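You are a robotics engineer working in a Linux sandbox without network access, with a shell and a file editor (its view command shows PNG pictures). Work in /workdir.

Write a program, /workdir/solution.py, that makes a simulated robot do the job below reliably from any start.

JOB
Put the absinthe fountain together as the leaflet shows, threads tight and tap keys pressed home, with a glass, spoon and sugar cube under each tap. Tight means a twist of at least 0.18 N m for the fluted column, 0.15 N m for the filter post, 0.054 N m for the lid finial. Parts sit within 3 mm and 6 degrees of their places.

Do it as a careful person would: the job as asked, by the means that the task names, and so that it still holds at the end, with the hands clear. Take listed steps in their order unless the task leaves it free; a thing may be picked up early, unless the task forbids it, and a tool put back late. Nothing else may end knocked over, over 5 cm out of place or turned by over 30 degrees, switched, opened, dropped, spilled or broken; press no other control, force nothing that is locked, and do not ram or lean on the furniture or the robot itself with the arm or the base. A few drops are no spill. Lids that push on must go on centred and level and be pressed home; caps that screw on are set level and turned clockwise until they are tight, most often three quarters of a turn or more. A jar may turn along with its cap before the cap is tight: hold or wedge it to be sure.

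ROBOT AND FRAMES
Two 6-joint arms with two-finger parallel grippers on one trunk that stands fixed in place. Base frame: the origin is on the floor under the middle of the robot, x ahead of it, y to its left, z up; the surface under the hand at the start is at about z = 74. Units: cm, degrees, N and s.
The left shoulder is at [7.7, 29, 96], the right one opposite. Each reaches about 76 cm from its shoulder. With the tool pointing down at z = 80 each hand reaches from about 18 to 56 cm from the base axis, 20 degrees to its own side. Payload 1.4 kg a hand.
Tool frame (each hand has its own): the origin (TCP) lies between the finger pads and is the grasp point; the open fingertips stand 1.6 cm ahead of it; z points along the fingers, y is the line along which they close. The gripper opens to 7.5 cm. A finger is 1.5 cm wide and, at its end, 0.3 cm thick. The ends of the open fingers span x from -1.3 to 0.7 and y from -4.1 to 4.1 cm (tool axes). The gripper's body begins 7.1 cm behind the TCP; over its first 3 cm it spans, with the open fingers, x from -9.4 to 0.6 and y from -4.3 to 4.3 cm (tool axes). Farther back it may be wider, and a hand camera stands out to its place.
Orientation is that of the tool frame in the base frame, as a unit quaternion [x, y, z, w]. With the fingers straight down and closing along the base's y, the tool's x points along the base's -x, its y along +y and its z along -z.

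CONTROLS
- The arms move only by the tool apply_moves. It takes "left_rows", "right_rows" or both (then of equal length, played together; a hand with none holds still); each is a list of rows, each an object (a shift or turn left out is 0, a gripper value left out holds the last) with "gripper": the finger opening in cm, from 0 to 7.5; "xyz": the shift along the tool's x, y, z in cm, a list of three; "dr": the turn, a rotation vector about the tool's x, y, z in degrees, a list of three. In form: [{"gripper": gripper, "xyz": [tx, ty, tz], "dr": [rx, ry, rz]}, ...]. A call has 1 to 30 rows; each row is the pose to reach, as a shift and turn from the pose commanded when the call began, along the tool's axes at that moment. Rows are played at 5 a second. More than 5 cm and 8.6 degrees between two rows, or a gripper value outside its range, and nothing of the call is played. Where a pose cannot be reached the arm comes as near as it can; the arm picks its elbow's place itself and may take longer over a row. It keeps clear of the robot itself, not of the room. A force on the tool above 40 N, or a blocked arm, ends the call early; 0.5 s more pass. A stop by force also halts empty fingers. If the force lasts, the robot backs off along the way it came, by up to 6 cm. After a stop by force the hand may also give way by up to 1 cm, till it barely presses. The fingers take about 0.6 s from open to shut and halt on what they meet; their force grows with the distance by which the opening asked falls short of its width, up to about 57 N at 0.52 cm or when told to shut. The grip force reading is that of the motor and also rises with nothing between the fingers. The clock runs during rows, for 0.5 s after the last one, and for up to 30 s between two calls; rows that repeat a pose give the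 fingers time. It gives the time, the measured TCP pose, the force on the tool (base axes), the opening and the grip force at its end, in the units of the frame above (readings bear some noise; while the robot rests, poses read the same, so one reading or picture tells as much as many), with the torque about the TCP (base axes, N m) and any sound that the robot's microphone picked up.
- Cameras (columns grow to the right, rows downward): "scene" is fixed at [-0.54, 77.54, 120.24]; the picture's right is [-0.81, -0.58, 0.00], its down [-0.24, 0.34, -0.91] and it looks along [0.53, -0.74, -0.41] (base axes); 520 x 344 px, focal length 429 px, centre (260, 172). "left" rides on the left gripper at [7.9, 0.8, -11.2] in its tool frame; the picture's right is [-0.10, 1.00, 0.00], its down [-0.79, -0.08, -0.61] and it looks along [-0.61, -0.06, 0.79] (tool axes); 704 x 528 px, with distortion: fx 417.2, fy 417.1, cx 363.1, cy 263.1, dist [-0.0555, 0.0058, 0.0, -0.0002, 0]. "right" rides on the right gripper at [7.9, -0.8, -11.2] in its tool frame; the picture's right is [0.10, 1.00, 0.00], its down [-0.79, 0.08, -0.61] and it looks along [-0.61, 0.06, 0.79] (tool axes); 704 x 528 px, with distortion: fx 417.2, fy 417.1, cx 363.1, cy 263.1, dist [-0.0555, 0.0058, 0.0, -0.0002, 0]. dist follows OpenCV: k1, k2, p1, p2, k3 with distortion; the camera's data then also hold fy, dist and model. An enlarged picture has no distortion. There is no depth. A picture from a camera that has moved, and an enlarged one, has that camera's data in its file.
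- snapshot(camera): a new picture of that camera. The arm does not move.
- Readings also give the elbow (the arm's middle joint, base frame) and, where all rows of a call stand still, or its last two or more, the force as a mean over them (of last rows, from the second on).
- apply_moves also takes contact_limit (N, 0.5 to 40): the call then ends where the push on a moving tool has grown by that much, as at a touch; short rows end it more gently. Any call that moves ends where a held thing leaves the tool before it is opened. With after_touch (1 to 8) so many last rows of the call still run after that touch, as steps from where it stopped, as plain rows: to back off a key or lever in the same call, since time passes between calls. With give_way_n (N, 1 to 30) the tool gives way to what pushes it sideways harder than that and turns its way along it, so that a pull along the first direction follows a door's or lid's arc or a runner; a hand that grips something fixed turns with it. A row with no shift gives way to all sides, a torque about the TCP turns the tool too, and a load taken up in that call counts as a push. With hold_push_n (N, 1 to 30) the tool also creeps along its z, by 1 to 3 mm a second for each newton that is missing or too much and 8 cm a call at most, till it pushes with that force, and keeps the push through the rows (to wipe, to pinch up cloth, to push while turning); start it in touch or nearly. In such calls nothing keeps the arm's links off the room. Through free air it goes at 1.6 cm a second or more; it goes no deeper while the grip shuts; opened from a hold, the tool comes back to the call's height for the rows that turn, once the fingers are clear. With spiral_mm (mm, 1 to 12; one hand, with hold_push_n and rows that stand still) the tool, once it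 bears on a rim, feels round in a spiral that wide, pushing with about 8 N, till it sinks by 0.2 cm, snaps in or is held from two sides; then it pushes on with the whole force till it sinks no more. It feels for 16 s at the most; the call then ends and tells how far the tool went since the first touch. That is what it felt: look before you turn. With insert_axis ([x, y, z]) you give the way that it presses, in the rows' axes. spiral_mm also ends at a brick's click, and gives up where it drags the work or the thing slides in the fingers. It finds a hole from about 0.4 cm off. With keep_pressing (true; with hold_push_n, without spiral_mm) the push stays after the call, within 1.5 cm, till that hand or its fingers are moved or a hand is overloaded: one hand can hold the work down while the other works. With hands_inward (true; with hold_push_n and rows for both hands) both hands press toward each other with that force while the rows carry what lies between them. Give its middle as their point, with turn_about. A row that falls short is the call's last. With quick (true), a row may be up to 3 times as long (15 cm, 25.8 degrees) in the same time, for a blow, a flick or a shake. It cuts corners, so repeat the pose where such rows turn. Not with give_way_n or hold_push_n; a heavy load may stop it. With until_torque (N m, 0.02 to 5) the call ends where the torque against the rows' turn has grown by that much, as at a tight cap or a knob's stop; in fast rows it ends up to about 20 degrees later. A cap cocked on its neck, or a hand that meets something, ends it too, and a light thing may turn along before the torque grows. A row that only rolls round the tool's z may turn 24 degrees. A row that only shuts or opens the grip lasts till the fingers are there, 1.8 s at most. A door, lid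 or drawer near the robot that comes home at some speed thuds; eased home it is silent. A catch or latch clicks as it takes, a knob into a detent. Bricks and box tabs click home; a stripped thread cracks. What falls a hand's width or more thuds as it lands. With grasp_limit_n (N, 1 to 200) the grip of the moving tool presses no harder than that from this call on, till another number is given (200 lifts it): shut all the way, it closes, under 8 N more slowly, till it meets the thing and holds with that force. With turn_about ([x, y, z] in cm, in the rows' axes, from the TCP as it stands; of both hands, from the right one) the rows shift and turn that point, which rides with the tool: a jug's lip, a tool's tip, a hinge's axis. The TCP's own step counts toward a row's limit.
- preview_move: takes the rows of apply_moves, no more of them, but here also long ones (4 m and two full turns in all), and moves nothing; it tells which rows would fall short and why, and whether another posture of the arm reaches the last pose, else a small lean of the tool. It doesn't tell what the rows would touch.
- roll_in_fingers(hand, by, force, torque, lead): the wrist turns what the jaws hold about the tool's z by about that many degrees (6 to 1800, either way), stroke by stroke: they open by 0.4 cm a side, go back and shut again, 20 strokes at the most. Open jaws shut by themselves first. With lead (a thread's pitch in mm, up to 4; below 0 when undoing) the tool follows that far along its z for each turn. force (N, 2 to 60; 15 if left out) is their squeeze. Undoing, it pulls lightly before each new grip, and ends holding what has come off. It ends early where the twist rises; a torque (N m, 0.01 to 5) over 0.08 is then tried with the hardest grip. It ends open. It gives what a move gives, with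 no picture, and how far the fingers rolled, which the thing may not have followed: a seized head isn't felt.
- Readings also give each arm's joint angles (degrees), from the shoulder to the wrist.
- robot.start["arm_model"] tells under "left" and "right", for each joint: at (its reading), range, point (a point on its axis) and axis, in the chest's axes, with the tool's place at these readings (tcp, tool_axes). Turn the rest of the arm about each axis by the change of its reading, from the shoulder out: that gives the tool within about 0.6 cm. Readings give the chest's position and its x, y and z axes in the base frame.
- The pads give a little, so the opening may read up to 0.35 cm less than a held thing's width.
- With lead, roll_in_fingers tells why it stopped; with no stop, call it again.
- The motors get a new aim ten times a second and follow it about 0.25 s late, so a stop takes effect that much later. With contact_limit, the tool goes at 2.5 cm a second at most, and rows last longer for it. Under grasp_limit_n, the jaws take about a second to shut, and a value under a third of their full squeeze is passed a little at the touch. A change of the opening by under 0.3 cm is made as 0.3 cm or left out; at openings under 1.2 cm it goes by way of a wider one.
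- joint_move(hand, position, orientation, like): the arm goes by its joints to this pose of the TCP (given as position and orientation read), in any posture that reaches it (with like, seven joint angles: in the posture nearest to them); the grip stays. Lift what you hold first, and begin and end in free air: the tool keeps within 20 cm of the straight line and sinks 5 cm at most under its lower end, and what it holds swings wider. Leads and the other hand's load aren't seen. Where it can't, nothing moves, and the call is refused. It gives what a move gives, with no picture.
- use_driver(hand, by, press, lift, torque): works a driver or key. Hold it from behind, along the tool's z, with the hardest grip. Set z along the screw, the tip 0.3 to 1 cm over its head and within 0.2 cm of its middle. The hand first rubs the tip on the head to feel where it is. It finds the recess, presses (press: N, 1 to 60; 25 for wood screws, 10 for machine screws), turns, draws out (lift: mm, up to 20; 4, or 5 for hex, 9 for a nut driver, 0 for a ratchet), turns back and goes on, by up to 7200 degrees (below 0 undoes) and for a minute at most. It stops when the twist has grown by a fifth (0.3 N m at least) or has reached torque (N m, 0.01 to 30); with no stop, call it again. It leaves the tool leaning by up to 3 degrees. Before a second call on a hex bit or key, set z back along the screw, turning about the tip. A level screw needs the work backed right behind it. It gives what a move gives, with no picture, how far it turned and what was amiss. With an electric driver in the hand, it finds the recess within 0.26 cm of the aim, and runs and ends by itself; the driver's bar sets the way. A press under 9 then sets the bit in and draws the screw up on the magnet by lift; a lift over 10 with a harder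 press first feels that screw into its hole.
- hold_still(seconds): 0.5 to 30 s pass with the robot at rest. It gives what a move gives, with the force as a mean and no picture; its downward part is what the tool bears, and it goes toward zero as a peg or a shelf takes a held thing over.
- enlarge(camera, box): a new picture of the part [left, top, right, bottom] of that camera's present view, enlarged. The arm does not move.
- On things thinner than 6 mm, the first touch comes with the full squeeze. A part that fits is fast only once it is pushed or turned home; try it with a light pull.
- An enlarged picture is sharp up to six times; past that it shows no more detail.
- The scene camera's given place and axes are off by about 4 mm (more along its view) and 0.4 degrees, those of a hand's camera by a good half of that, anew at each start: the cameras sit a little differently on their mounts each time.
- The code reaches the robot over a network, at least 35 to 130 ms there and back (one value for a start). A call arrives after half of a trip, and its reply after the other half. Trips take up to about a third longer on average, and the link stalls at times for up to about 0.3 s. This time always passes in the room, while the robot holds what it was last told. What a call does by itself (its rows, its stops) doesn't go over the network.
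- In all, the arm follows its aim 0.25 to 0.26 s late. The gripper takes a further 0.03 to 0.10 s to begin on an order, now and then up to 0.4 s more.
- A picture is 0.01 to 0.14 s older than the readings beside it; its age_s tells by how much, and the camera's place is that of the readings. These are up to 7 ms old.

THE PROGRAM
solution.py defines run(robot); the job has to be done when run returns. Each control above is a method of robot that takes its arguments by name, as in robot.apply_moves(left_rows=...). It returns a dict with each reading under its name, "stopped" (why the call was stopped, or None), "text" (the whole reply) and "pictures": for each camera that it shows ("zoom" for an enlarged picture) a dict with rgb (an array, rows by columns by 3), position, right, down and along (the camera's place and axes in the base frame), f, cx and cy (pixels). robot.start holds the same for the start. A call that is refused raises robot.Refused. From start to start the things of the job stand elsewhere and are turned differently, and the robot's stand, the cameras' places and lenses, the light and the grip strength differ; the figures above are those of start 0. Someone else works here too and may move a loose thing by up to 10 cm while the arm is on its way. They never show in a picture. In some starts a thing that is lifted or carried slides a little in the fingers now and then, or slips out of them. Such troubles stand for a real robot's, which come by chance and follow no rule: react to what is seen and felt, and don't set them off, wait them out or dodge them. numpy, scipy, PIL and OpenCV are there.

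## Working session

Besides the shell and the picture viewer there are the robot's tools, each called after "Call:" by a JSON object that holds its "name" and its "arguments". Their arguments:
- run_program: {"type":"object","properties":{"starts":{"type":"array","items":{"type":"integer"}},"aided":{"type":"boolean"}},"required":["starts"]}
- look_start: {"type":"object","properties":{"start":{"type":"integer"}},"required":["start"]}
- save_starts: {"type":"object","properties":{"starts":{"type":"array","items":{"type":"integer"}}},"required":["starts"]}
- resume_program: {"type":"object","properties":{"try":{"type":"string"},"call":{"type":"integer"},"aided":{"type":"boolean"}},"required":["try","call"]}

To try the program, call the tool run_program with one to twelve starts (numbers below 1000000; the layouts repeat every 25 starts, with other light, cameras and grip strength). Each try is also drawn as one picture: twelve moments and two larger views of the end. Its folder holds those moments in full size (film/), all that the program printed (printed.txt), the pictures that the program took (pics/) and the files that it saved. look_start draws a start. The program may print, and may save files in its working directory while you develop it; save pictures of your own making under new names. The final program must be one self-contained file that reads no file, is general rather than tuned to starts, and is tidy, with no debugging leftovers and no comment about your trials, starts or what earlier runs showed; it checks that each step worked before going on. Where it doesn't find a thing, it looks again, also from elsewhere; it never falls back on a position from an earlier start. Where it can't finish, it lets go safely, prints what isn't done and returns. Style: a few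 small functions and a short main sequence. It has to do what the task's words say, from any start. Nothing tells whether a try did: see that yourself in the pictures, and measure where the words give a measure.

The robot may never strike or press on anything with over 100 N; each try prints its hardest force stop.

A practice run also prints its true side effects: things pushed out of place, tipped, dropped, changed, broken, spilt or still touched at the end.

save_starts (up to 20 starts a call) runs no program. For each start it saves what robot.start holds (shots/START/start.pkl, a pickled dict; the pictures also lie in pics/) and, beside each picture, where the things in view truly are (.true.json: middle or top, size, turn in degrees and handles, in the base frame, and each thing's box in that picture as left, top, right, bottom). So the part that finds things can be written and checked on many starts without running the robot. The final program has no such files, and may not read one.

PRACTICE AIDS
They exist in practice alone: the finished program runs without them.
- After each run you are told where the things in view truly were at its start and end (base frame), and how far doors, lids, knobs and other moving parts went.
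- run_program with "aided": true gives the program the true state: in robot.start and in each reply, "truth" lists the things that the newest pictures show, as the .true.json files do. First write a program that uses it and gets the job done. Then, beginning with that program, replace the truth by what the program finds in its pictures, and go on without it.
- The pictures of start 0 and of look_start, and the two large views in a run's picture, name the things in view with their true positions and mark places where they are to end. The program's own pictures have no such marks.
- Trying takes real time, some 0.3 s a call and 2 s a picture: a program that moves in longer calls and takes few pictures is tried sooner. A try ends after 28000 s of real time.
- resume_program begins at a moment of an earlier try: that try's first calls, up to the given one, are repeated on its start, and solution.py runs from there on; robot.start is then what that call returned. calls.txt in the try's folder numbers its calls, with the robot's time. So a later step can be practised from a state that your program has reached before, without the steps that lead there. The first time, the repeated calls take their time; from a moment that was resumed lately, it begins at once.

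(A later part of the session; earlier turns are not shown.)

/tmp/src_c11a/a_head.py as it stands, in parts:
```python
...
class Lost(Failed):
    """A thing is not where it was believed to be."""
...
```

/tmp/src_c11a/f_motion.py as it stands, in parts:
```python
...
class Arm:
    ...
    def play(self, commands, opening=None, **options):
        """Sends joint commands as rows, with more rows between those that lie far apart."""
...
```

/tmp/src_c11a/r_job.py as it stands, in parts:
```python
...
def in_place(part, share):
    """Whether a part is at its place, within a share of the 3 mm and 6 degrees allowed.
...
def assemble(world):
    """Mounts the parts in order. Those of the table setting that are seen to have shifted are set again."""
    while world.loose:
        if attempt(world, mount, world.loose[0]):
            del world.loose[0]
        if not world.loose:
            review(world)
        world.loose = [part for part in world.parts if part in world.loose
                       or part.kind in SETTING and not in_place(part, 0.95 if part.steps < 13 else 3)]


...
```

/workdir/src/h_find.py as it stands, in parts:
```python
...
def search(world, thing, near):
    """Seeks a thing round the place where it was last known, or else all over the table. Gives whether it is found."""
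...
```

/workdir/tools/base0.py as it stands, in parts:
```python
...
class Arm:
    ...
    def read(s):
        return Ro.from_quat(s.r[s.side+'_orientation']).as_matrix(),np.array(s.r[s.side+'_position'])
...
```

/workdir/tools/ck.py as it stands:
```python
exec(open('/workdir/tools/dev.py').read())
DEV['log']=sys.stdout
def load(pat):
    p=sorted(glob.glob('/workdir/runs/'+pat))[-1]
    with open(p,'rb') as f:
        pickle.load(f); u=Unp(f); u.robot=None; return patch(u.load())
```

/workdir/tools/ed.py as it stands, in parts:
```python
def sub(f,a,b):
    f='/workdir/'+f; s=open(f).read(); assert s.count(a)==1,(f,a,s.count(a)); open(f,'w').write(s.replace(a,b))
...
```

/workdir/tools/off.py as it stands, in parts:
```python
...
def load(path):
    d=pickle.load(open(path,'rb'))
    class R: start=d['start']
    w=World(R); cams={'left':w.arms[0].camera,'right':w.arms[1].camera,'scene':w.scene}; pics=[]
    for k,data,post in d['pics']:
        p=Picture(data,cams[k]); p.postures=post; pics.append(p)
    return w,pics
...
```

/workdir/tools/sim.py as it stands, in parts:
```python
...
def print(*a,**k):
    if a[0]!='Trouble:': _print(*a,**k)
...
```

```bash
cd /workdir; cat src/h_find.py; cat tools/trace.py
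```

```text
# ---------------------------------------------------------------- finding the things

CELL = 0.2
AREA = np.array([[12.0, -62.0], [90.0, 56.0]])


def table_grid(area, cell, z):
    """The middles of the cells that cover an area of the table, at a height over it."""
    x, y = np.meshgrid(*(np.arange(a, b, cell) for a, b in area.T), indexing="ij")
    return np.stack([x, y, np.full_like(x, TABLE + z)], -1)


def sample(picture, image, points):
    """An image's values where points of the room show in the picture, and whether they show there."""
    seen = apply(inv(picture.pose), points)
    at = picture.project(seen).astype(np.float32)
    shown = (seen[..., 2] > 3) & (cv2.remap(picture.free, at, None, cv2.INTER_NEAREST) > 0)
    return cv2.remap(image, at, None, cv2.INTER_LINEAR), shown


def largest(mask):
    count, labels, stats, _ = cv2.connectedComponentsWithStats(mask.astype(np.uint8))
    return labels == (1 + np.argmax(stats[1:, cv2.CC_STAT_AREA]) if count > 1 else -1)


def marble(picture):
    """The largest green patch."""
    r, g, b = cv2.blur(picture.rgb, (3, 3)).astype(np.float32).transpose(2, 0, 1) + 4
    green = ((g > 1.1 * r) & (g > 1.04 * b) & (g * g > 1.22 * r * b)).astype(np.uint8)
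    patch = largest(cv2.morphologyEx(green, cv2.MORPH_OPEN, np.ones((5, 5))))
    out = np.zeros(green.shape, np.float32)
    if patch.sum() > 1500:
        cv2.fillConvexPoly(out, cv2.convexHull(np.argwhere(patch)[:, ::-1]), 1)
    return out


def find_plinth(world, pictures):
    """Finds the plinth by its colour, and lets its outline give a first idea of the arms' errors."""
    cells, masks = table_grid(AREA, 1, 1.6), [marble(p) for p in pictures]
    green, shown = np.swapaxes([sample(p, m, cells) for p, m in zip(pictures, masks)], 0, 1)
    share = (green * shown).sum(0) / (shown.sum(0) + 2)
    patch = cells[largest(share > 0.45 * share.max())][:, :2]
    if len(patch) < 100:
        raise Failed("found no plinth")
    yaw = heading(np.linalg.eigh(np.cov(patch.T))[1][:, 1])
    plinth = Body(world.belief, "plinth", pose((*patch.mean(0), TABLE), (0, 0, yaw % 180)), [0, 0, 6, 3, 3, 0])
    outline = Shape(box((-15, 15), (-5.5, 5.5), (0, 1.6), 0.5, sharp=False), step=2)
    for picture, mask in sorted(zip(pictures, masks), key=lambda x: -x[1].sum() * x[0].pose[2, 3] ** 2):
        if mask.any():
            world.recall(picture.postures)
            picture.find_slopes(mask, 2)
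            world.measure(picture, plinth, shape=outline, least=0.25)
            picture.slopes = None
    return plinth


def edge_field(image):
    """How clear an edge is at each place, as a vector at twice its normal's angle."""
    gx, gy = (cv2.Sobel(image, cv2.CV_32F, *d) for d in ((0, 1), (1, 0)))
    xx, yy, xy = (np.einsum("ijk,ijk->ij", a, b) for a, b in ((gx, gx), (gy, gy), (gx, gy)))
    return np.dstack([xx - yy, 2 * xy]) / (xx + yy + 0.25)[..., None]


def ramp(value, low, high):
    return np.clip((value - low) / (high - low), 0, 1)


def rest_pose(kind, tilt=0, height=0):
    """A thing tilted by that much, with its middle over the origin and its lowest point at that height."""
    T = pose(turn=(tilt, 0, 0))
    middle = apply(T, SHAPES[kind].middle) * bool(tilt)
    return pose((-middle[0], -middle[1], height - apply(T, SHAPES[kind].cloud)[:, 2].min())) @ T


class TopView:
    """What several pictures agree on, as seen from above at some height over the table."""

    LEVELS = np.array([0.2, 0.8, 1.4, 2.0, 3.0, 4.2, 9.0, 10.5, 12.4])

    def __init__(self, pictures, area):
        self.pictures, self.area, self.layers = pictures, area, {}
        self.cells = table_grid(area, CELL, 0)[..., :2]
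        self.images = [cv2.GaussianBlur(np.log(p.rgb + np.float32(25)), (0, 0), 0.8) - p.camera.grey for p in pictures]
        r, g, b = self.gather(0.9, lambda image: image).transpose(2, 0, 1)
        self.colours = {"warm": ramp(g - b, 0.06, 0.22) * ramp(r - g, 0.5, 0.3) * ramp(r - g, -0.05, 0.04),
                        "green": ramp(g - r, 0.1, 0.4), "red": ramp(r - g, 0.3, 0.6),
                        "white": ramp(np.minimum(r, b) - 0.5 * abs(r - b), 0.05, 0.3),
                        "grey": ramp(abs(g) / 5 + abs(r - g) + abs(g - b), 0.16, 0.1)}

    def gather(self, z, feature):
        """The weighted mean over the pictures of some feature of their views of a level plane."""
        cells = table_grid(self.area, CELL, z)
        total = np.zeros_like(feature(np.zeros(cells.shape, np.float32)))
        weights = np.full(cells.shape[:2], 0.2, np.float32)
        for picture, image in zip(self.pictures, self.images):
            eye = picture.pose[:3, 3]
            part = tuple(slice(*np.clip((eye[k] + np.array([-52, 52]) - self.area[0, k]) / CELL, 0, None).astype(int))
                         for k in (0, 1))
            if min(cells[part].shape[:2]) > 2:
                values, shown = sample(picture, image, cells[part])
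                far = np.linalg.norm(cells[part] - eye, axis=-1)
                weight = np.float32(shown * np.minimum(1, 42 / far) ** 2 * ramp((eye[2] - TABLE - z) / far, 0.35, 0.65))
                total[part] += feature(values) * weight[..., None]
                weights[part] += weight
        return total / weights[..., None]

    def table(self):
        """The cells in the rectangle round the bare table top."""
        bare = largest(cv2.erode(self.colours["grey"], np.ones((5, 5))) > 0.3)
        return np.outer(*(cv2.dilate(np.uint8(bare.any(k)), np.ones((21, 1))) for k in (1, 0))) > 0

    def edges(self, z):
        level = self.LEVELS[np.argmin(abs(self.LEVELS - z))]
        if level not in self.layers:
            self.layers[level] = cv2.split(cv2.GaussianBlur(self.gather(level, edge_field), (0, 0), 0.6))
        return self.layers[level]

    def match(self, shape, rest, colour, yaws):
        """For each cell: how well the shape fits there, and at which yaw. A rod doesn't fit on a line that runs on."""
        points, runs = shape.edges(apply(inv(rest), 500 * UP))
        points, runs = apply(rest, points), runs @ rest[:3, :3].T
        level = (abs(runs[:, 2]) < 0.5) & (abs(points[:, 2:] - self.LEVELS).min(1) < 0.45)
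        some = RNG.permutation(np.flatnonzero(level))[:90]
        inner, outer = footprint(apply(rest, shape.cloud))
        span = np.ptp(apply(rest, shape.cloud), axis=0)
        best, turn = np.full(self.cells.shape[:2], -9, np.float32), np.zeros(self.cells.shape[:2])
        for yaw in yaws:
            score = np.zeros_like(best)
            for point, run in zip(apply(spin(yaw), points[some]), runs[some]):
                angle = np.radians(2 * (heading(run) + yaw + 90))
                for field, share in zip(self.edges(point[2]), (np.cos(angle), np.sin(angle))):
                    add_shifted(score, field, point, share / len(some))
            for group, sign in ((inner, 0.5), (outer, -0.5)) if colour else ():
                for point in apply(spin(yaw), group):
                    add_shifted(score, self.colours[colour], point, sign / len(group))
            if span.max() > 17 and np.median(span) < 4:
                beyond = np.zeros((2, *score.shape), np.float32)
                for total, sign in zip(beyond, (0.6, -0.6)):
                    add_shifted(total, score, apply(spin(yaw), sign * span * (span > 17)), 1)
                score -= 0.6 * beyond.max(0) * (span[2] < 17)
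            turn[score > best] = yaw
            best = np.maximum(best, score)
        return best, turn


def add_shifted(total, field, offset, share):
    """Adds to each cell a share of the field's value at that offset from it."""
    steps = [int(round(d / CELL)) for d in offset[:2]]
    here, there = (tuple(slice(max(0, s * d), max(0, n + min(0, s * d))) for d, n in zip(steps, total.shape)) for s in (-1, 1))
    total[here] += np.float32(share) * field[there]


def footprint(cloud):
    """Some points of the table under a cloud's low part, and some just beside it."""
    cloud = cloud[cloud[:, 2] < 5, :2]
    spots = RNG.uniform(cloud.min(0) - 1.2, cloud.max(0) + 1.2, (1500, 2))
    gaps, spots = cKDTree(cloud).query(spots)[0], np.pad(spots, ((0, 0), (0, 1)))
    return spots[gaps < 0.2][:30], spots[(gaps > 0.55) & (gaps < 1.2)][:30]


# How each kind of thing looks from above: its colour, its yaws, and the tilts and heights at which it rests.
LOOKS = {
    "plinth": ("green", range(30, 151, 2), [(0, 0)]),
    "leaflet": ("white", range(-24, 25, 3), [(0, 0)]), "rack": ("warm", range(0, 360, 6), [(0, 0)]),
    "rest": (None, [], []), "stand": (None, [], []), "spoon": (None, range(0, 360, 5), [(0, 1.5), (0, 0)]),
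    "crosspiece": (None, range(0, 180, 3), [(0, 0)]), "gasket": ("red", [0], [(0, 1.4), (0, 0)]),
    "knop": ("green", range(190, 360, 20), [(0, 0)]), "sugar": ("white", range(0, 90, 15), [(0, 0)]),
    "bowl": (None, range(0, 360, 10), [(0, 0)]), "glass": (None, [0], [(0, 0)]), "saucer": (None, [0], [(0, 0)]),
    "lid": (None, [0], [(0, 0)]), "foot": (None, [0], [(0, 0)]), "post": ("warm", range(0, 360, 10), [(91, 0)]),
    "finial": ("warm", range(0, 360, 20), [(103, 0)]), "key": ("warm", range(0, 360, 15), [(104, 0)]),
    "column": (None, range(0, 360, 6), [(0, 1.8), (0, 0), (90, 0)]),
}
# The tilts and heights at which parts may also rest when they have fallen, or have been put down for a while.
FALLEN = {"crosspiece": [(90, 0), (180, 0), (270, 0)], "knop": [(90, 0)], "bowl": [(97, 0)], "post": [(0, 0)],
          "finial": [(0, 0)], "column": [(72, 0), (81, 0), (99, 0), (92, 1.1)]}
# The things, in the order in which they are sought. Those in one group look alike.
GROUPS = [["leaflet"], ["rack"], ["spoon"] * 2, ["rest"], ["gasket"], ["stand"], ["knop"], ["crosspiece"], ["post"], ["bowl"],
          ["saucer"] * 2, ["sugar"] * 2, ["glass"] * 2, ["finial", "key", "key"], ["foot"], ["lid"], ["column"]]
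# Things that are also sought by another that they lie on or under.
HINTS = {"rest": ("spoon", [(0, 2.7, -1.5), (0, -2.7, -1.5)]), "stand": ("gasket", [(0, 0, -1.4)]),
         "column": ("rack", [(7.3, 0, 1.8), (-7.3, 0, 1.8)])}
LOOSE = np.array([0.5, 0.5, 8, 0.5, 0.5, 0.05])


def spread_of(kind, T):
    """How uncertain a resting thing's pose is, when it has just been found."""
    return LOOSE + (lean(T) > 30) * np.array([7, 7, 0, 0.4, 0.4, 0.5] if SHAPES[kind].radius > 8 else [3, 3, 3, 0, 0, 0.08])


def lineage(thing):
    """A thing and all that it rides on."""
    return [thing] + (lineage(thing.parent) if thing.parent else [])


def points_of(thing):
    return apply(thing.pose, thing.shape.cloud[::len(thing.shape.cloud) // 150 + 1])


def best_views(pictures, shape, T, count):
    """The pictures that show most of a shape from nearest by."""
    points = apply(T, shape.cloud[::len(shape.cloud) // 40 + 1])
    worth = {p: sample(p, p.free, points[None])[1].mean() ** 2 / norm(p.pose[:3, 3] - points.mean(0)) for p in pictures}
    return [p for p in sorted(pictures, key=worth.get, reverse=True)[:count] if worth[p] > 0.4 * max(worth.values())]


def likeness(pictures, kind, T, others):
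    """How well a kind of thing at about T, among other things, fits the pictures."""
    shape = SHAPES[kind]
    A = adjoint(pose(shape.middle) @ moved(inv(T), 0))
    cov, scores = A @ np.diag(np.square(spread_of(kind, T) * 0.7)) @ A.T, []
    for p in best_views(pictures, shape, T, 3):
        blockers = [(t.shape, inv(p.pose) @ t.pose) for t in others]
        scores.append(Fit(p, shape, inv(p.pose) @ T, cov, blockers, rounds=2).score)
    return sum(scores) / (len(scores) + 0.2)


def candidates(view, kind, allowed, count, fallen):
    """The likeliest poses of a kind of thing, each with its score."""
    (colour, yaws, rests), out = LOOKS[kind], []
    for tilt, height in rests + FALLEN.get(kind, []) * bool(fallen):
        rest = rest_pose(kind, tilt, height)
        scores, turns = view.match(SHAPES[kind], rest, colour, [0] if SHAPES[kind].round and not tilt else yaws)
        scores[~allowed] = -9
        least = 0.55 * scores.max()
        for rank in range(count + (4 if fallen else 1)):
            cell = np.unravel_index(np.argmax(scores), scores.shape)
            if scores[cell] < least and rank >= count:
                break
            for yaw in range(0, 360, 30) if kind in ("key", "finial") else [0]:
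                out.append((scores[cell], pose((*view.cells[cell], TABLE), (0, 0, turns[cell] + yaw)) @ rest))
            scores[np.linalg.norm(view.cells - view.cells[cell], axis=-1) < 2.5] = -9
            scores[covered(view, [apply(out[-1][1], SHAPES[kind].cloud)])] = -9
    return out


def covered(view, clouds):
    """The cells that some clouds of points stand on."""
    taken = np.zeros(view.cells.shape[:2], np.uint8)
    for points in clouds:
        outline = cv2.convexHull(((points[:, 1::-1] - view.area[0, ::-1]) / CELL).astype(np.int32))
        cv2.fillConvexPoly(taken, outline, 1)
    return cv2.dilate(taken, np.ones((3, 3))) > 0


def seek(world, view, kinds, allowed, lost=None):
    """The likely places of some things, as (kind, pose, likeness): the best first, and no two at one spot."""
    others = [t for t in world.things if lost not in lineage(t) and t.kind != {"spoon": "rest", "gasket": "stand"}.get(kinds[0])]
    allowed = allowed & ~covered(view, [apply(t.pose, t.shape.cloud) for t in others])
    options = [(score, kind, T) for kind in set(kinds) for score, T in candidates(view, kind, allowed, len(kinds), lost)]
    clue, offsets = HINTS.get(kinds[0], (None, []))
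    options += [(0.2, kinds[0], t.pose @ pose(p)) for t in world.things if t.kind == clue for p in offsets]
    rated = [(likeness(view.pictures, kind, T, others), score, kind, T) for score, kind, T in options]
    spots, wanted = [], list(kinds) * (3 if lost else 1)
    for fit, score, kind, T in sorted(rated, key=lambda x: -x[0] - 0.5 * x[1]):
        middle = apply(T, SHAPES[kind].middle)
        if kind in wanted and all(norm(middle - spot) > 2 for spot in spots):
            wanted.remove(kind)
            spots.append(middle)
            yield kind, T, fit


def refine(world, pictures, things, count=5):
    """Measures things in the pictures that show them best."""
    views = {thing: best_views(pictures, thing.shape, thing.pose, count) for thing in things}
    for picture in pictures:
        world.recall(picture.postures)
        for thing in things:
            if picture in views[thing]:
                world.measure(picture, thing, 0.4)
    world.recall([arm.state for arm in world.arms])


def table_top(things):
    """The part of the table that the things stand on."""
    spots = np.concatenate([apply(t.pose, t.shape.cloud[::9]) * (1, 1, 0) for t in things])
    return Hull(np.r_[spots, spots + 200 * UP], 50)


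def take_stock(world, pictures):
    """Finds all the things in the survey's pictures, and by them the errors of the arms and cameras."""
    for picture in pictures:
        world.place(picture)
    plinth = world.plinth = find_plinth(world, pictures)
    world.things.append(plinth)
    refine(world, pictures, [plinth], len(pictures))
    cells = table_grid(plinth.position[:2] + [[-20], [20]], 1, 0)
    for picture in pictures:
        world.place(picture)
    for arm in world.arms:
        samples = [sample(p, p.rgb, cells) for p in pictures if p.camera is arm.camera]
        arm.camera.grey = np.log(np.median(np.concatenate([rgb[shown] for rgb, shown in samples]), 0) + 25).astype(np.float32)
    view = TopView(pictures, AREA)
    table = view.table()
    for kinds in GROUPS:
        allowed = table & (view.cells[..., 0] > plinth.position[0]) if kinds == ["leaflet"] else table
        for kind, T, fit in list(seek(world, view, kinds, allowed)):
            thing = Body(world.belief, kind, T, np.zeros(6))
            thing.put(None, T, spread_of(kind, T))
            thing.doubtful = fit < 0.36
            world.things.append(thing)
    refine(world, pictures, world.things[1:])
    world.top = table_top(world.things)
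    world.look([world.scene], [plinth], points_of(plinth))


def is_there(world, thing):
    """Whether a thing is seen to be where it is believed to be, in enlarged pictures from two new sides."""
    cameras = world.circle_round([thing], thing.centre, 2)
    scores = [world.look([camera], [thing], points_of(thing))[thing] for camera in cameras]
    return max(scores, default=0) > SEEN + 0.07 * (not thing.shape.clear)


def has_stayed(world, thing):
    """Whether a large thing is seen not to have shifted any way, from where the cameras are."""
    pictures = filter(None, (world.close_up(camera, points_of(thing)) for camera in world.cameras))
    fits = [world.measure(picture, thing, 0.45) for picture in pictures]
    return np.mean([fit.least for fit in fits if fit.score] or [0]) > SEEN


def search(world, thing, near):
    """Seeks a thing round the place where it was last known, or else all over the table. Gives whether it is found."""
    spot, reach = ground(thing.shape, thing.pose)[:3, 3], 11 + thing.shape.radius
    room = np.concatenate([spot + circle(r, z, n=12) for r in (5, 0.8 * reach) for z in (0, thing.shape.middle[2] * 2)])
    pictures = (list(filter(None, (world.close_up(camera, room) for camera in world.circle_round([thing], spot, 5))))
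                if near else world.survey(1))
    for picture in pictures:
        world.place(picture)
    view = TopView(pictures, spot[:2] + np.array([[-1], [1]]) * (reach + 2) if near else AREA)
    others = cKDTree([t.centre for t in world.things if t.kind in HOLDS and thing not in lineage(t)])
    for _, T, _ in seek(world, view, [thing.kind], near or view.table(), thing) if pictures else ():
        thing.put(None, T, spread_of(thing.kind, T))
        refine(world, pictures, [thing])
        if is_there(world, thing) and others.query(thing.centre)[0] > 1.2:
            return True
    return False


def find_again(world, thing):
    """Finds a thing that is not where it was believed to be."""
    with world.aloft():
        if not (thing.parent and is_there(world, thing) or any(search(world, thing, near) for near in (True, False, False))):
            raise Failed(f"can't find the {thing.kind}")
traced('lower',lambda r,arm,place,seat,h,*a:'to %.2f %s got %.2f lateral %s'%(h,a,r,(inv(place.pose@seat)@arm.held.pose)[:2,3]))
traced('feel_round',lambda r,arm,place,seat,rad:'%.2f got %.2f lateral %s'%(rad,height_over(place,seat,arm.held),(inv(place.pose@seat)@arm.held.pose)[:2,3]))
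traced('align',lambda r,w,arm,place,seat,h,near:'%s'%untwist(inv(place.pose@rise(h)@seat)@arm.held.pose))
def show(p): return 'NONE' if p is None else '%s %s %s pitch %.0f merit %.1f to %s'%(p.thing.kind,p.arm.name,p.hold.use,np.degrees(np.arcsin(-p.hold.pose[2,2])),p.merit,'goal' if p.place is p.thing.place else p.place.pose[:3,3])
traced('next_move',lambda r,*a,**k:show(r))
traced('carry',lambda r,w,m:'%s off %s'%(m.thing.kind,untwist(inv(m.place.pose)@m.thing.pose)))
traced('plan_strokes',lambda r,w,t:'%s pitch %.0f arc %s'%(r[0].name,np.degrees(np.arcsin(-r[1].pose[2,2])),r[2][[0,-1]]))
traced('stroke',lambda r,arm,t,*a,**k:'Tz %d h %.3f'%(r,height_over(t.place,np.eye(4),t)))
traced('find_again',lambda r,w,t:'%s at %s lean %.0f'%(t.kind,t.position,lean(t.pose)))
traced('Space.detour',lambda r,sp,a,b,need,s:'need %s %s'%(need,r and len(r)))
_pick=pick
def pick(w,m):
    b=m.arm.bias.copy(); g=Arm.glide; st={}
    def glide(s,*a):
        st['b']=s.bias.copy(); g(s,*a)
    Arm.glide=glide
    try: _pick(w,m)
    finally: Arm.glide=g
    arm=m.arm; d=(arm.bias-st['b']); d=d+np.clip(d*7/3,-.21,.21); L=levers(arm.side,arm.tool.angles,apply(arm.held.local,arm.held.shape.middle))@UP/100/STIFFNESS
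    log('weight',m.thing.kind,'%.2f'%(WEIGHTS.get(m.thing.kind,0)+(L*d/DEAD_BAND**2).sum()/(L*L/DEAD_BAND**2).sum()),'in hand off',untwist(m.grip@m.thing.local))
_recover=recover
def recover(w,mishap):
    log('MISHAP',mishap,''.join(traceback.format_tb(mishap.__traceback__)).count('File') and [f.name for f in traceback.extract_tb(mishap.__traceback__) if f.name!='g'])
    _recover(w,mishap)
_mount=mount
def mount(w,part):
    r=_mount(w,part)
    if not r or part.kind in THREADS or part.kind=='key':
        if r: log('off',part.kind,untwist(inv(part.place.pose)@part.pose))
        was=w.loose; w.loose=was[1:] if r else was; mark(w,part.kind+'done'*bool(r)); w.loose=was
    return r
traced('is_there',lambda r,w,t:'%s %s %s'%(t.kind,r,t.position))
_TopView=TopView; _take_stock=take_stock; _seek=seek
def dump(name,obj):
    import types
    m=sys.modules.setdefault(World.__module__,types.ModuleType(World.__module__))
    for c in(World,Arm,Body,Joints,Filter,Picture,Place,Hold,Hull,Move): setattr(m,c.__name__,c)
    with open(name,'wb') as f: Pick(f).dump(obj)
def take_stock(w,pics):
    import fcntl,gc,ctypes
    if isinstance(w.robot,Rec): dump('first.pkl',(w,pics))
    with open('/tmp/stock%d.lock'%(os.getpid()%2),'w') as f:
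        fcntl.flock(f,fcntl.LOCK_EX); _take_stock(w,pics); pics.clear(); gc.collect(); ctypes.CDLL('libc.so.6').malloc_trim(0)
def seek(w,view,kinds,allowed,lost=None):
    if lost and isinstance(w.robot,Rec): dump('again_%d.pkl'%DEV['calls'],(w,view.pictures,view.area,lost))
    for k,T,fit in _seek(w,view,kinds,allowed,lost):
        if lost or fit<.36: log('seek',k,T[:3,3],'%.2f'%fit,len(view.pictures))
        yield k,T,fit
def log_truth():
    for t in DEV['truth'] or []: log('  TRUTH',t['name'],t['centre'],t['yaw'],t['tilt'],t['foot_top_z'])
_recover2=recover
def recover(w,mishap):
    log_truth(); _recover2(w,mishap)
traced('perch',lambda r,arm,place,seat:'%s %s %s'%(arm.held.kind,r,offset(place,seat,arm.held)))
```

```bash
cd /workdir; cat tools/restock.py; ls shots | head -30 | tr '\n' ' '; python3 - <<'E'
import json,glob
for s in (5,10):
  for f in glob.glob(f'/workdir/shots/{s}/pics/*scene*.true.json'):
    d=json.load(open(f)); t=d['things'] if isinstance(d,dict) else d
    print([ (x['name'],x.get('centre'),x.get('yaw'),x.get('size')) for x in t if 'leaf' in x['name']])
E
grep -m1 stock runs/041_start10/log.txt | cut -c1-400; free -m
```

```text
# re-run take_stock on saved first surveys and compare with that run's stock checkpoint
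import sys; A=sys.argv[1:]
exec(open('/workdir/tools/ck.py').read())
DEV['log']=open('/dev/null','w'); DEV['save']=False
World.look=lambda *a:None
for r in A:
    u=Unp(open('/workdir/runs/%s/first.pkl'%r,'rb')); u.robot=None; w,pics=u.load(); w.cameras=[]; t0=time.time()
    _take_stock(w,pics); del pics
    try: ref=load(r+'/ck_stock*')
    except IndexError: print(r,'no ref'); continue
    bad=[]
    for t in w.things:
        d=min(norm(t.centre-o.centre)+abs(lean(t.pose)-lean(o.pose))/30 for o in ref.things if o.kind==t.kind)
        if d>.6: bad.append('%s %.1f%s'%(t.kind,d,'?'*int(getattr(t,'doubtful',0))))
    print(r,'%.0fs'%(time.time()-t0),bad,flush=True)
0 1 10 11 12 13 14 15 16 17 18 19 2 3 4 5 6 7 8 9 []
[]
[60] stock [('plinth', [47.1, -2.5, 74.0], 0), ('leaflet', [69.5, -17.0, 74.0], 1), ('rack', [29.1, 22.4, 74.0], 0), ('spoon', [32.4, -26.3, 75.5], 1), ('spoon', [26.9, -26.5, 75.5], 1), ('rest', [29.7, -26.0, 74.0], 0), ('gasket', [36.8, -11.2, 75.4], 0), ('stand', [36.8, -11.2, 74.0], 0), ('knop', [57.3, -6.8, 73.9], 0), ('crosspiece', [31.1, -5.4, 74.0], 0), ('post', [34.9, 37.2, 75.1], 89), ('
               total        used        free      shared  buff/cache   available
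Mem:            3984         777        2896          13         578        3206
Swap:              0           0           0
```

```bash
cd /workdir; for f in runs/0[34]*/log.txt; do grep -a -n "MISHAP a thing slipped" $f | while IFS=: read n rest; do echo "$(dirname $f | cut -c6-) $(head -$n $f | grep -a next_move | tail -1 | cut -c1-70) | $(echo $rest | cut -c1-150)"; done; done
```

```text
037_start3 [66] next_move foot left fit pitch 55 merit -0.0 to goal | [78] MISHAP a thing slipped from the fingers ['attempt', 'mount', 'mount', 'carry', 'deliver', 'insert', 'approach', 'travel', 'follow', 'play']
037_start7 [212] next_move crosspiece right fit pitch 51 merit -0.3 to goal | [225] MISHAP a thing slipped from the fingers ['attempt', 'mount', 'mount', 'carry', 'deliver', 'insert', 'approach', 'travel', 'follow', 'play']
037_start9 [223] next_move crosspiece left fit pitch 48 merit -0.5 to goal | [234] MISHAP a thing slipped from the fingers ['attempt', 'mount', 'mount', 'carry', 'pick', 'pick', 'glide', 'glide', 'slide', 'follow', 'play']
041_start14 [330] next_move post left move pitch 22 merit -2.4 to [54. 30. 74.] | [346] MISHAP a thing slipped from the fingers ['attempt', 'mount', 'mount', 'carry', 'deliver', 'set_down', 'approach', 'travel', 'follow', 'follow', 
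044_start12 [759] next_move finial right fit pitch 8 merit -0.2 to goal | [773] MISHAP a thing slipped from the fingers ['attempt', 'mount', 'mount', 'carry', 'deliver', 'insert', 'stage', 'approach', 'travel', 'follow', 'fo
044_start12 [1115] next_move spoon right move pitch 84 merit -2.6 to [48.53 -3.91  | [1129] MISHAP a thing slipped from the fingers ['attempt', 'mount', 'mount', 'carry', 'deliver', 'insert', 'stage', 'approach', 'travel', 'follow', 'f
044_start19 [207] next_move knop right fit pitch 55 merit -0.5 to goal | [223] MISHAP a thing slipped from the fingers ['attempt', 'mount', 'mount', 'carry', 'deliver', 'insert', 'stage', 'approach', 'travel', 'follow', 'fo
044_start19 [384] next_move post right fit pitch 55 merit -0.4 to goal | [396] MISHAP a thing slipped from the fingers ['attempt', 'mount', 'mount', 'carry', 'pick', 'pick', 'glide', 'glide', 'slide', 'follow', 'follow', 'p
```

```bash
cd /workdir; pkill -f tools/restock.py; cat tmp/restock.txt; cat > tools/trace_s.py <<'E'
# practice only: opens the fingers on the way, to exercise the recovery code
STRESS={25:['knop','lid','sugar','spoon'],27:['column','key','saucer'],28:['foot','post','finial','spoon'],
        30:['crosspiece','gasket','sugar'],32:['column','knop','key'],34:['crosspiece','post','finial']}
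_m=__import__('re').search(r'start(\d+)$',os.getcwd()); DROPS=list(STRESS.get(int(_m.group(1)),[])) if _m else []
_rs=np.random.default_rng(int(_m.group(1)) if _m else 0)
_follow_s=Arm.follow
def follow_s(arm,path,*a,**k):
    if arm.held is not None and arm.held.kind in DROPS and len(path)>9 and any(f.name=='travel' for f in traceback.extract_stack()):
        DROPS.remove(arm.held.kind); n=int(_rs.integers(2,9))
        _follow_s(arm,path[:n]); log('STRESS drop',arm.held.kind,'from',arm.held.position,'rows',n)
        arm.play([arm.command]*3,min(WIDE,arm.opening+2.5))
        raise Lost(arm.held,"a thing slipped from the fingers")
    return _follow_s(arm,path,*a,**k)
Arm.follow=follow_s
E
python3 - <<'E'
exec(open('/workdir/tools/ed.py').read())
sub('r_job',"not in_place(part, 0.95 if part.steps < 13 else 3)]","not in_place(part, min(0.7 + 0.04 * part.steps, 0.95) if part.steps < 13 else 3)]")
E
cat tools/ed.py; tail -12 src/r_job.py | head -3; grep -n "0.04 \* part.steps" src/r_job.py; cat tools/trace_j.py; cat tools/lib.py
```

```text
037_start5 18s ['leaflet 1.2']
037_start7 17s []
037_start9 17s []
041_start10 18s ['leaflet 4.9']
041_start16 18s []
041_start17 17s []
041_start18 18s []
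044_start4 18s []
044_start6 17s ['post 0.8']
044_start11 17s []
def sub(f,a,b):
    f='/workdir/'+f; s=open(f).read(); assert s.count(a)==1,(f,a,s.count(a)); open(f,'w').write(s.replace(a,b))
def cut(f,a,b,new):
    f='/workdir/'+f; s=open(f).read(); i=s.index(a); j=s.index(b,i) if b else len(s); open(f,'w').write(s[:i]+new+s[j:])
    try:
        find_things(world)
        assign_places(world)
_follow=Arm.follow
def follow(arm,path,*a,**k):
    b=arm.bias.copy(); q0=arm.tool.angles.copy()
    try: return _follow(arm,path,*a,**k)
    finally:
        with open('joints.txt','a') as f: print(DEV['calls'],arm.name,len(path),*np.r_[q0,path[max(0,len(path)-4)],path[-1],arm.tool.angles,arm.command,arm.tool.read,b].round(3),file=f)
Arm.follow=follow
import sys,pickle,json,time,glob,os
sys.path.insert(0,'/workdir/tools')
for _f in sorted(glob.glob('/workdir/src/[a-y]_*.py')): exec(compile(open(_f).read(),_f,'exec'))
from rect import hcat,vcat
np.set_printoptions(precision=2,suppress=True,linewidth=200)
def overlay(im,picture,shape,T,blockers=(),col=(0,0,255),sc=1):
    px,_,_=visible_edges(picture,shape,T,blockers)
    for u in px: cv2.circle(im,tuple((((u+.5)*sc-.5)*16).astype(int)),8,col,-1,cv2.LINE_AA,4)
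    return px
def bgr(p,sc=1,g=1.3): return cv2.resize(np.clip(p.rgb[:,:,::-1]*g,0,255).astype(np.uint8),None,fx=sc,fy=sc,interpolation=cv2.INTER_CUBIC if sc>=1 else cv2.INTER_AREA)
def campose(c):
    T=np.eye(4); T[:3,:3]=Rotation.from_matrix(np.c_[c['right'],c['down'],c['along']]).as_matrix(); T[:3,3]=c['position']; return T
KIND={'marble plinth':'plinth','bell foot':'foot','green knop':'knop','tap crosspiece':'crosspiece','rubber gasket':'gasket','fountain bowl':'bowl','domed lid':'lid','pewter saucer':'saucer','absinthe glass':'glass','slotted spoon':'spoon','sugar cube':'sugar','fluted column':'column'}
def truth(s):
    out={}
    for c in['scene','left','right']:
        for t in json.load(open(f'/workdir/shots/{s}/pics/000_{c}.true.json'))['things']:
            if t['name'] in KIND:
                T=pose(t['centre'][:2]+[t['foot_top_z'][0]],(0,0,t['yaw']))
                if 'spoon' in t['name']: T=T@pose((-2.78,0,0))
                out[str(t['centre'])]=(KIND[t['name']],T)
    return list(out.values())
def scatter(x,y,xl,yl,w=260,h=260,grid=.5,title=''):
    im=np.full((h,w,3),255,np.uint8); X=lambda v:int((v-xl[0])/(xl[1]-xl[0])*w); Y=lambda v:int(h-(v-yl[0])/(yl[1]-yl[0])*h)
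    for g in np.arange(-40,41)*grid:
        c=(0,0,0) if g==0 else (215,215,215); cv2.line(im,(X(g),0),(X(g),h),c); cv2.line(im,(0,Y(g)),(w,Y(g)),c)
    for a,b in zip(x,y): cv2.circle(im,(X(a),Y(b)),2,(200,0,0),-1)
    cv2.putText(im,title,(3,12),0,.4,(0,0,200)); cv2.rectangle(im,(0,0),(w-1,h-1),(0,0,0)); return imTraceback (most recent call last):
  File "<stdin>", line 2, in <module>
  File "<string>", line 2, in sub
FileNotFoundError: [Errno 2] No such file or directory: '/workdir/r_job'
```

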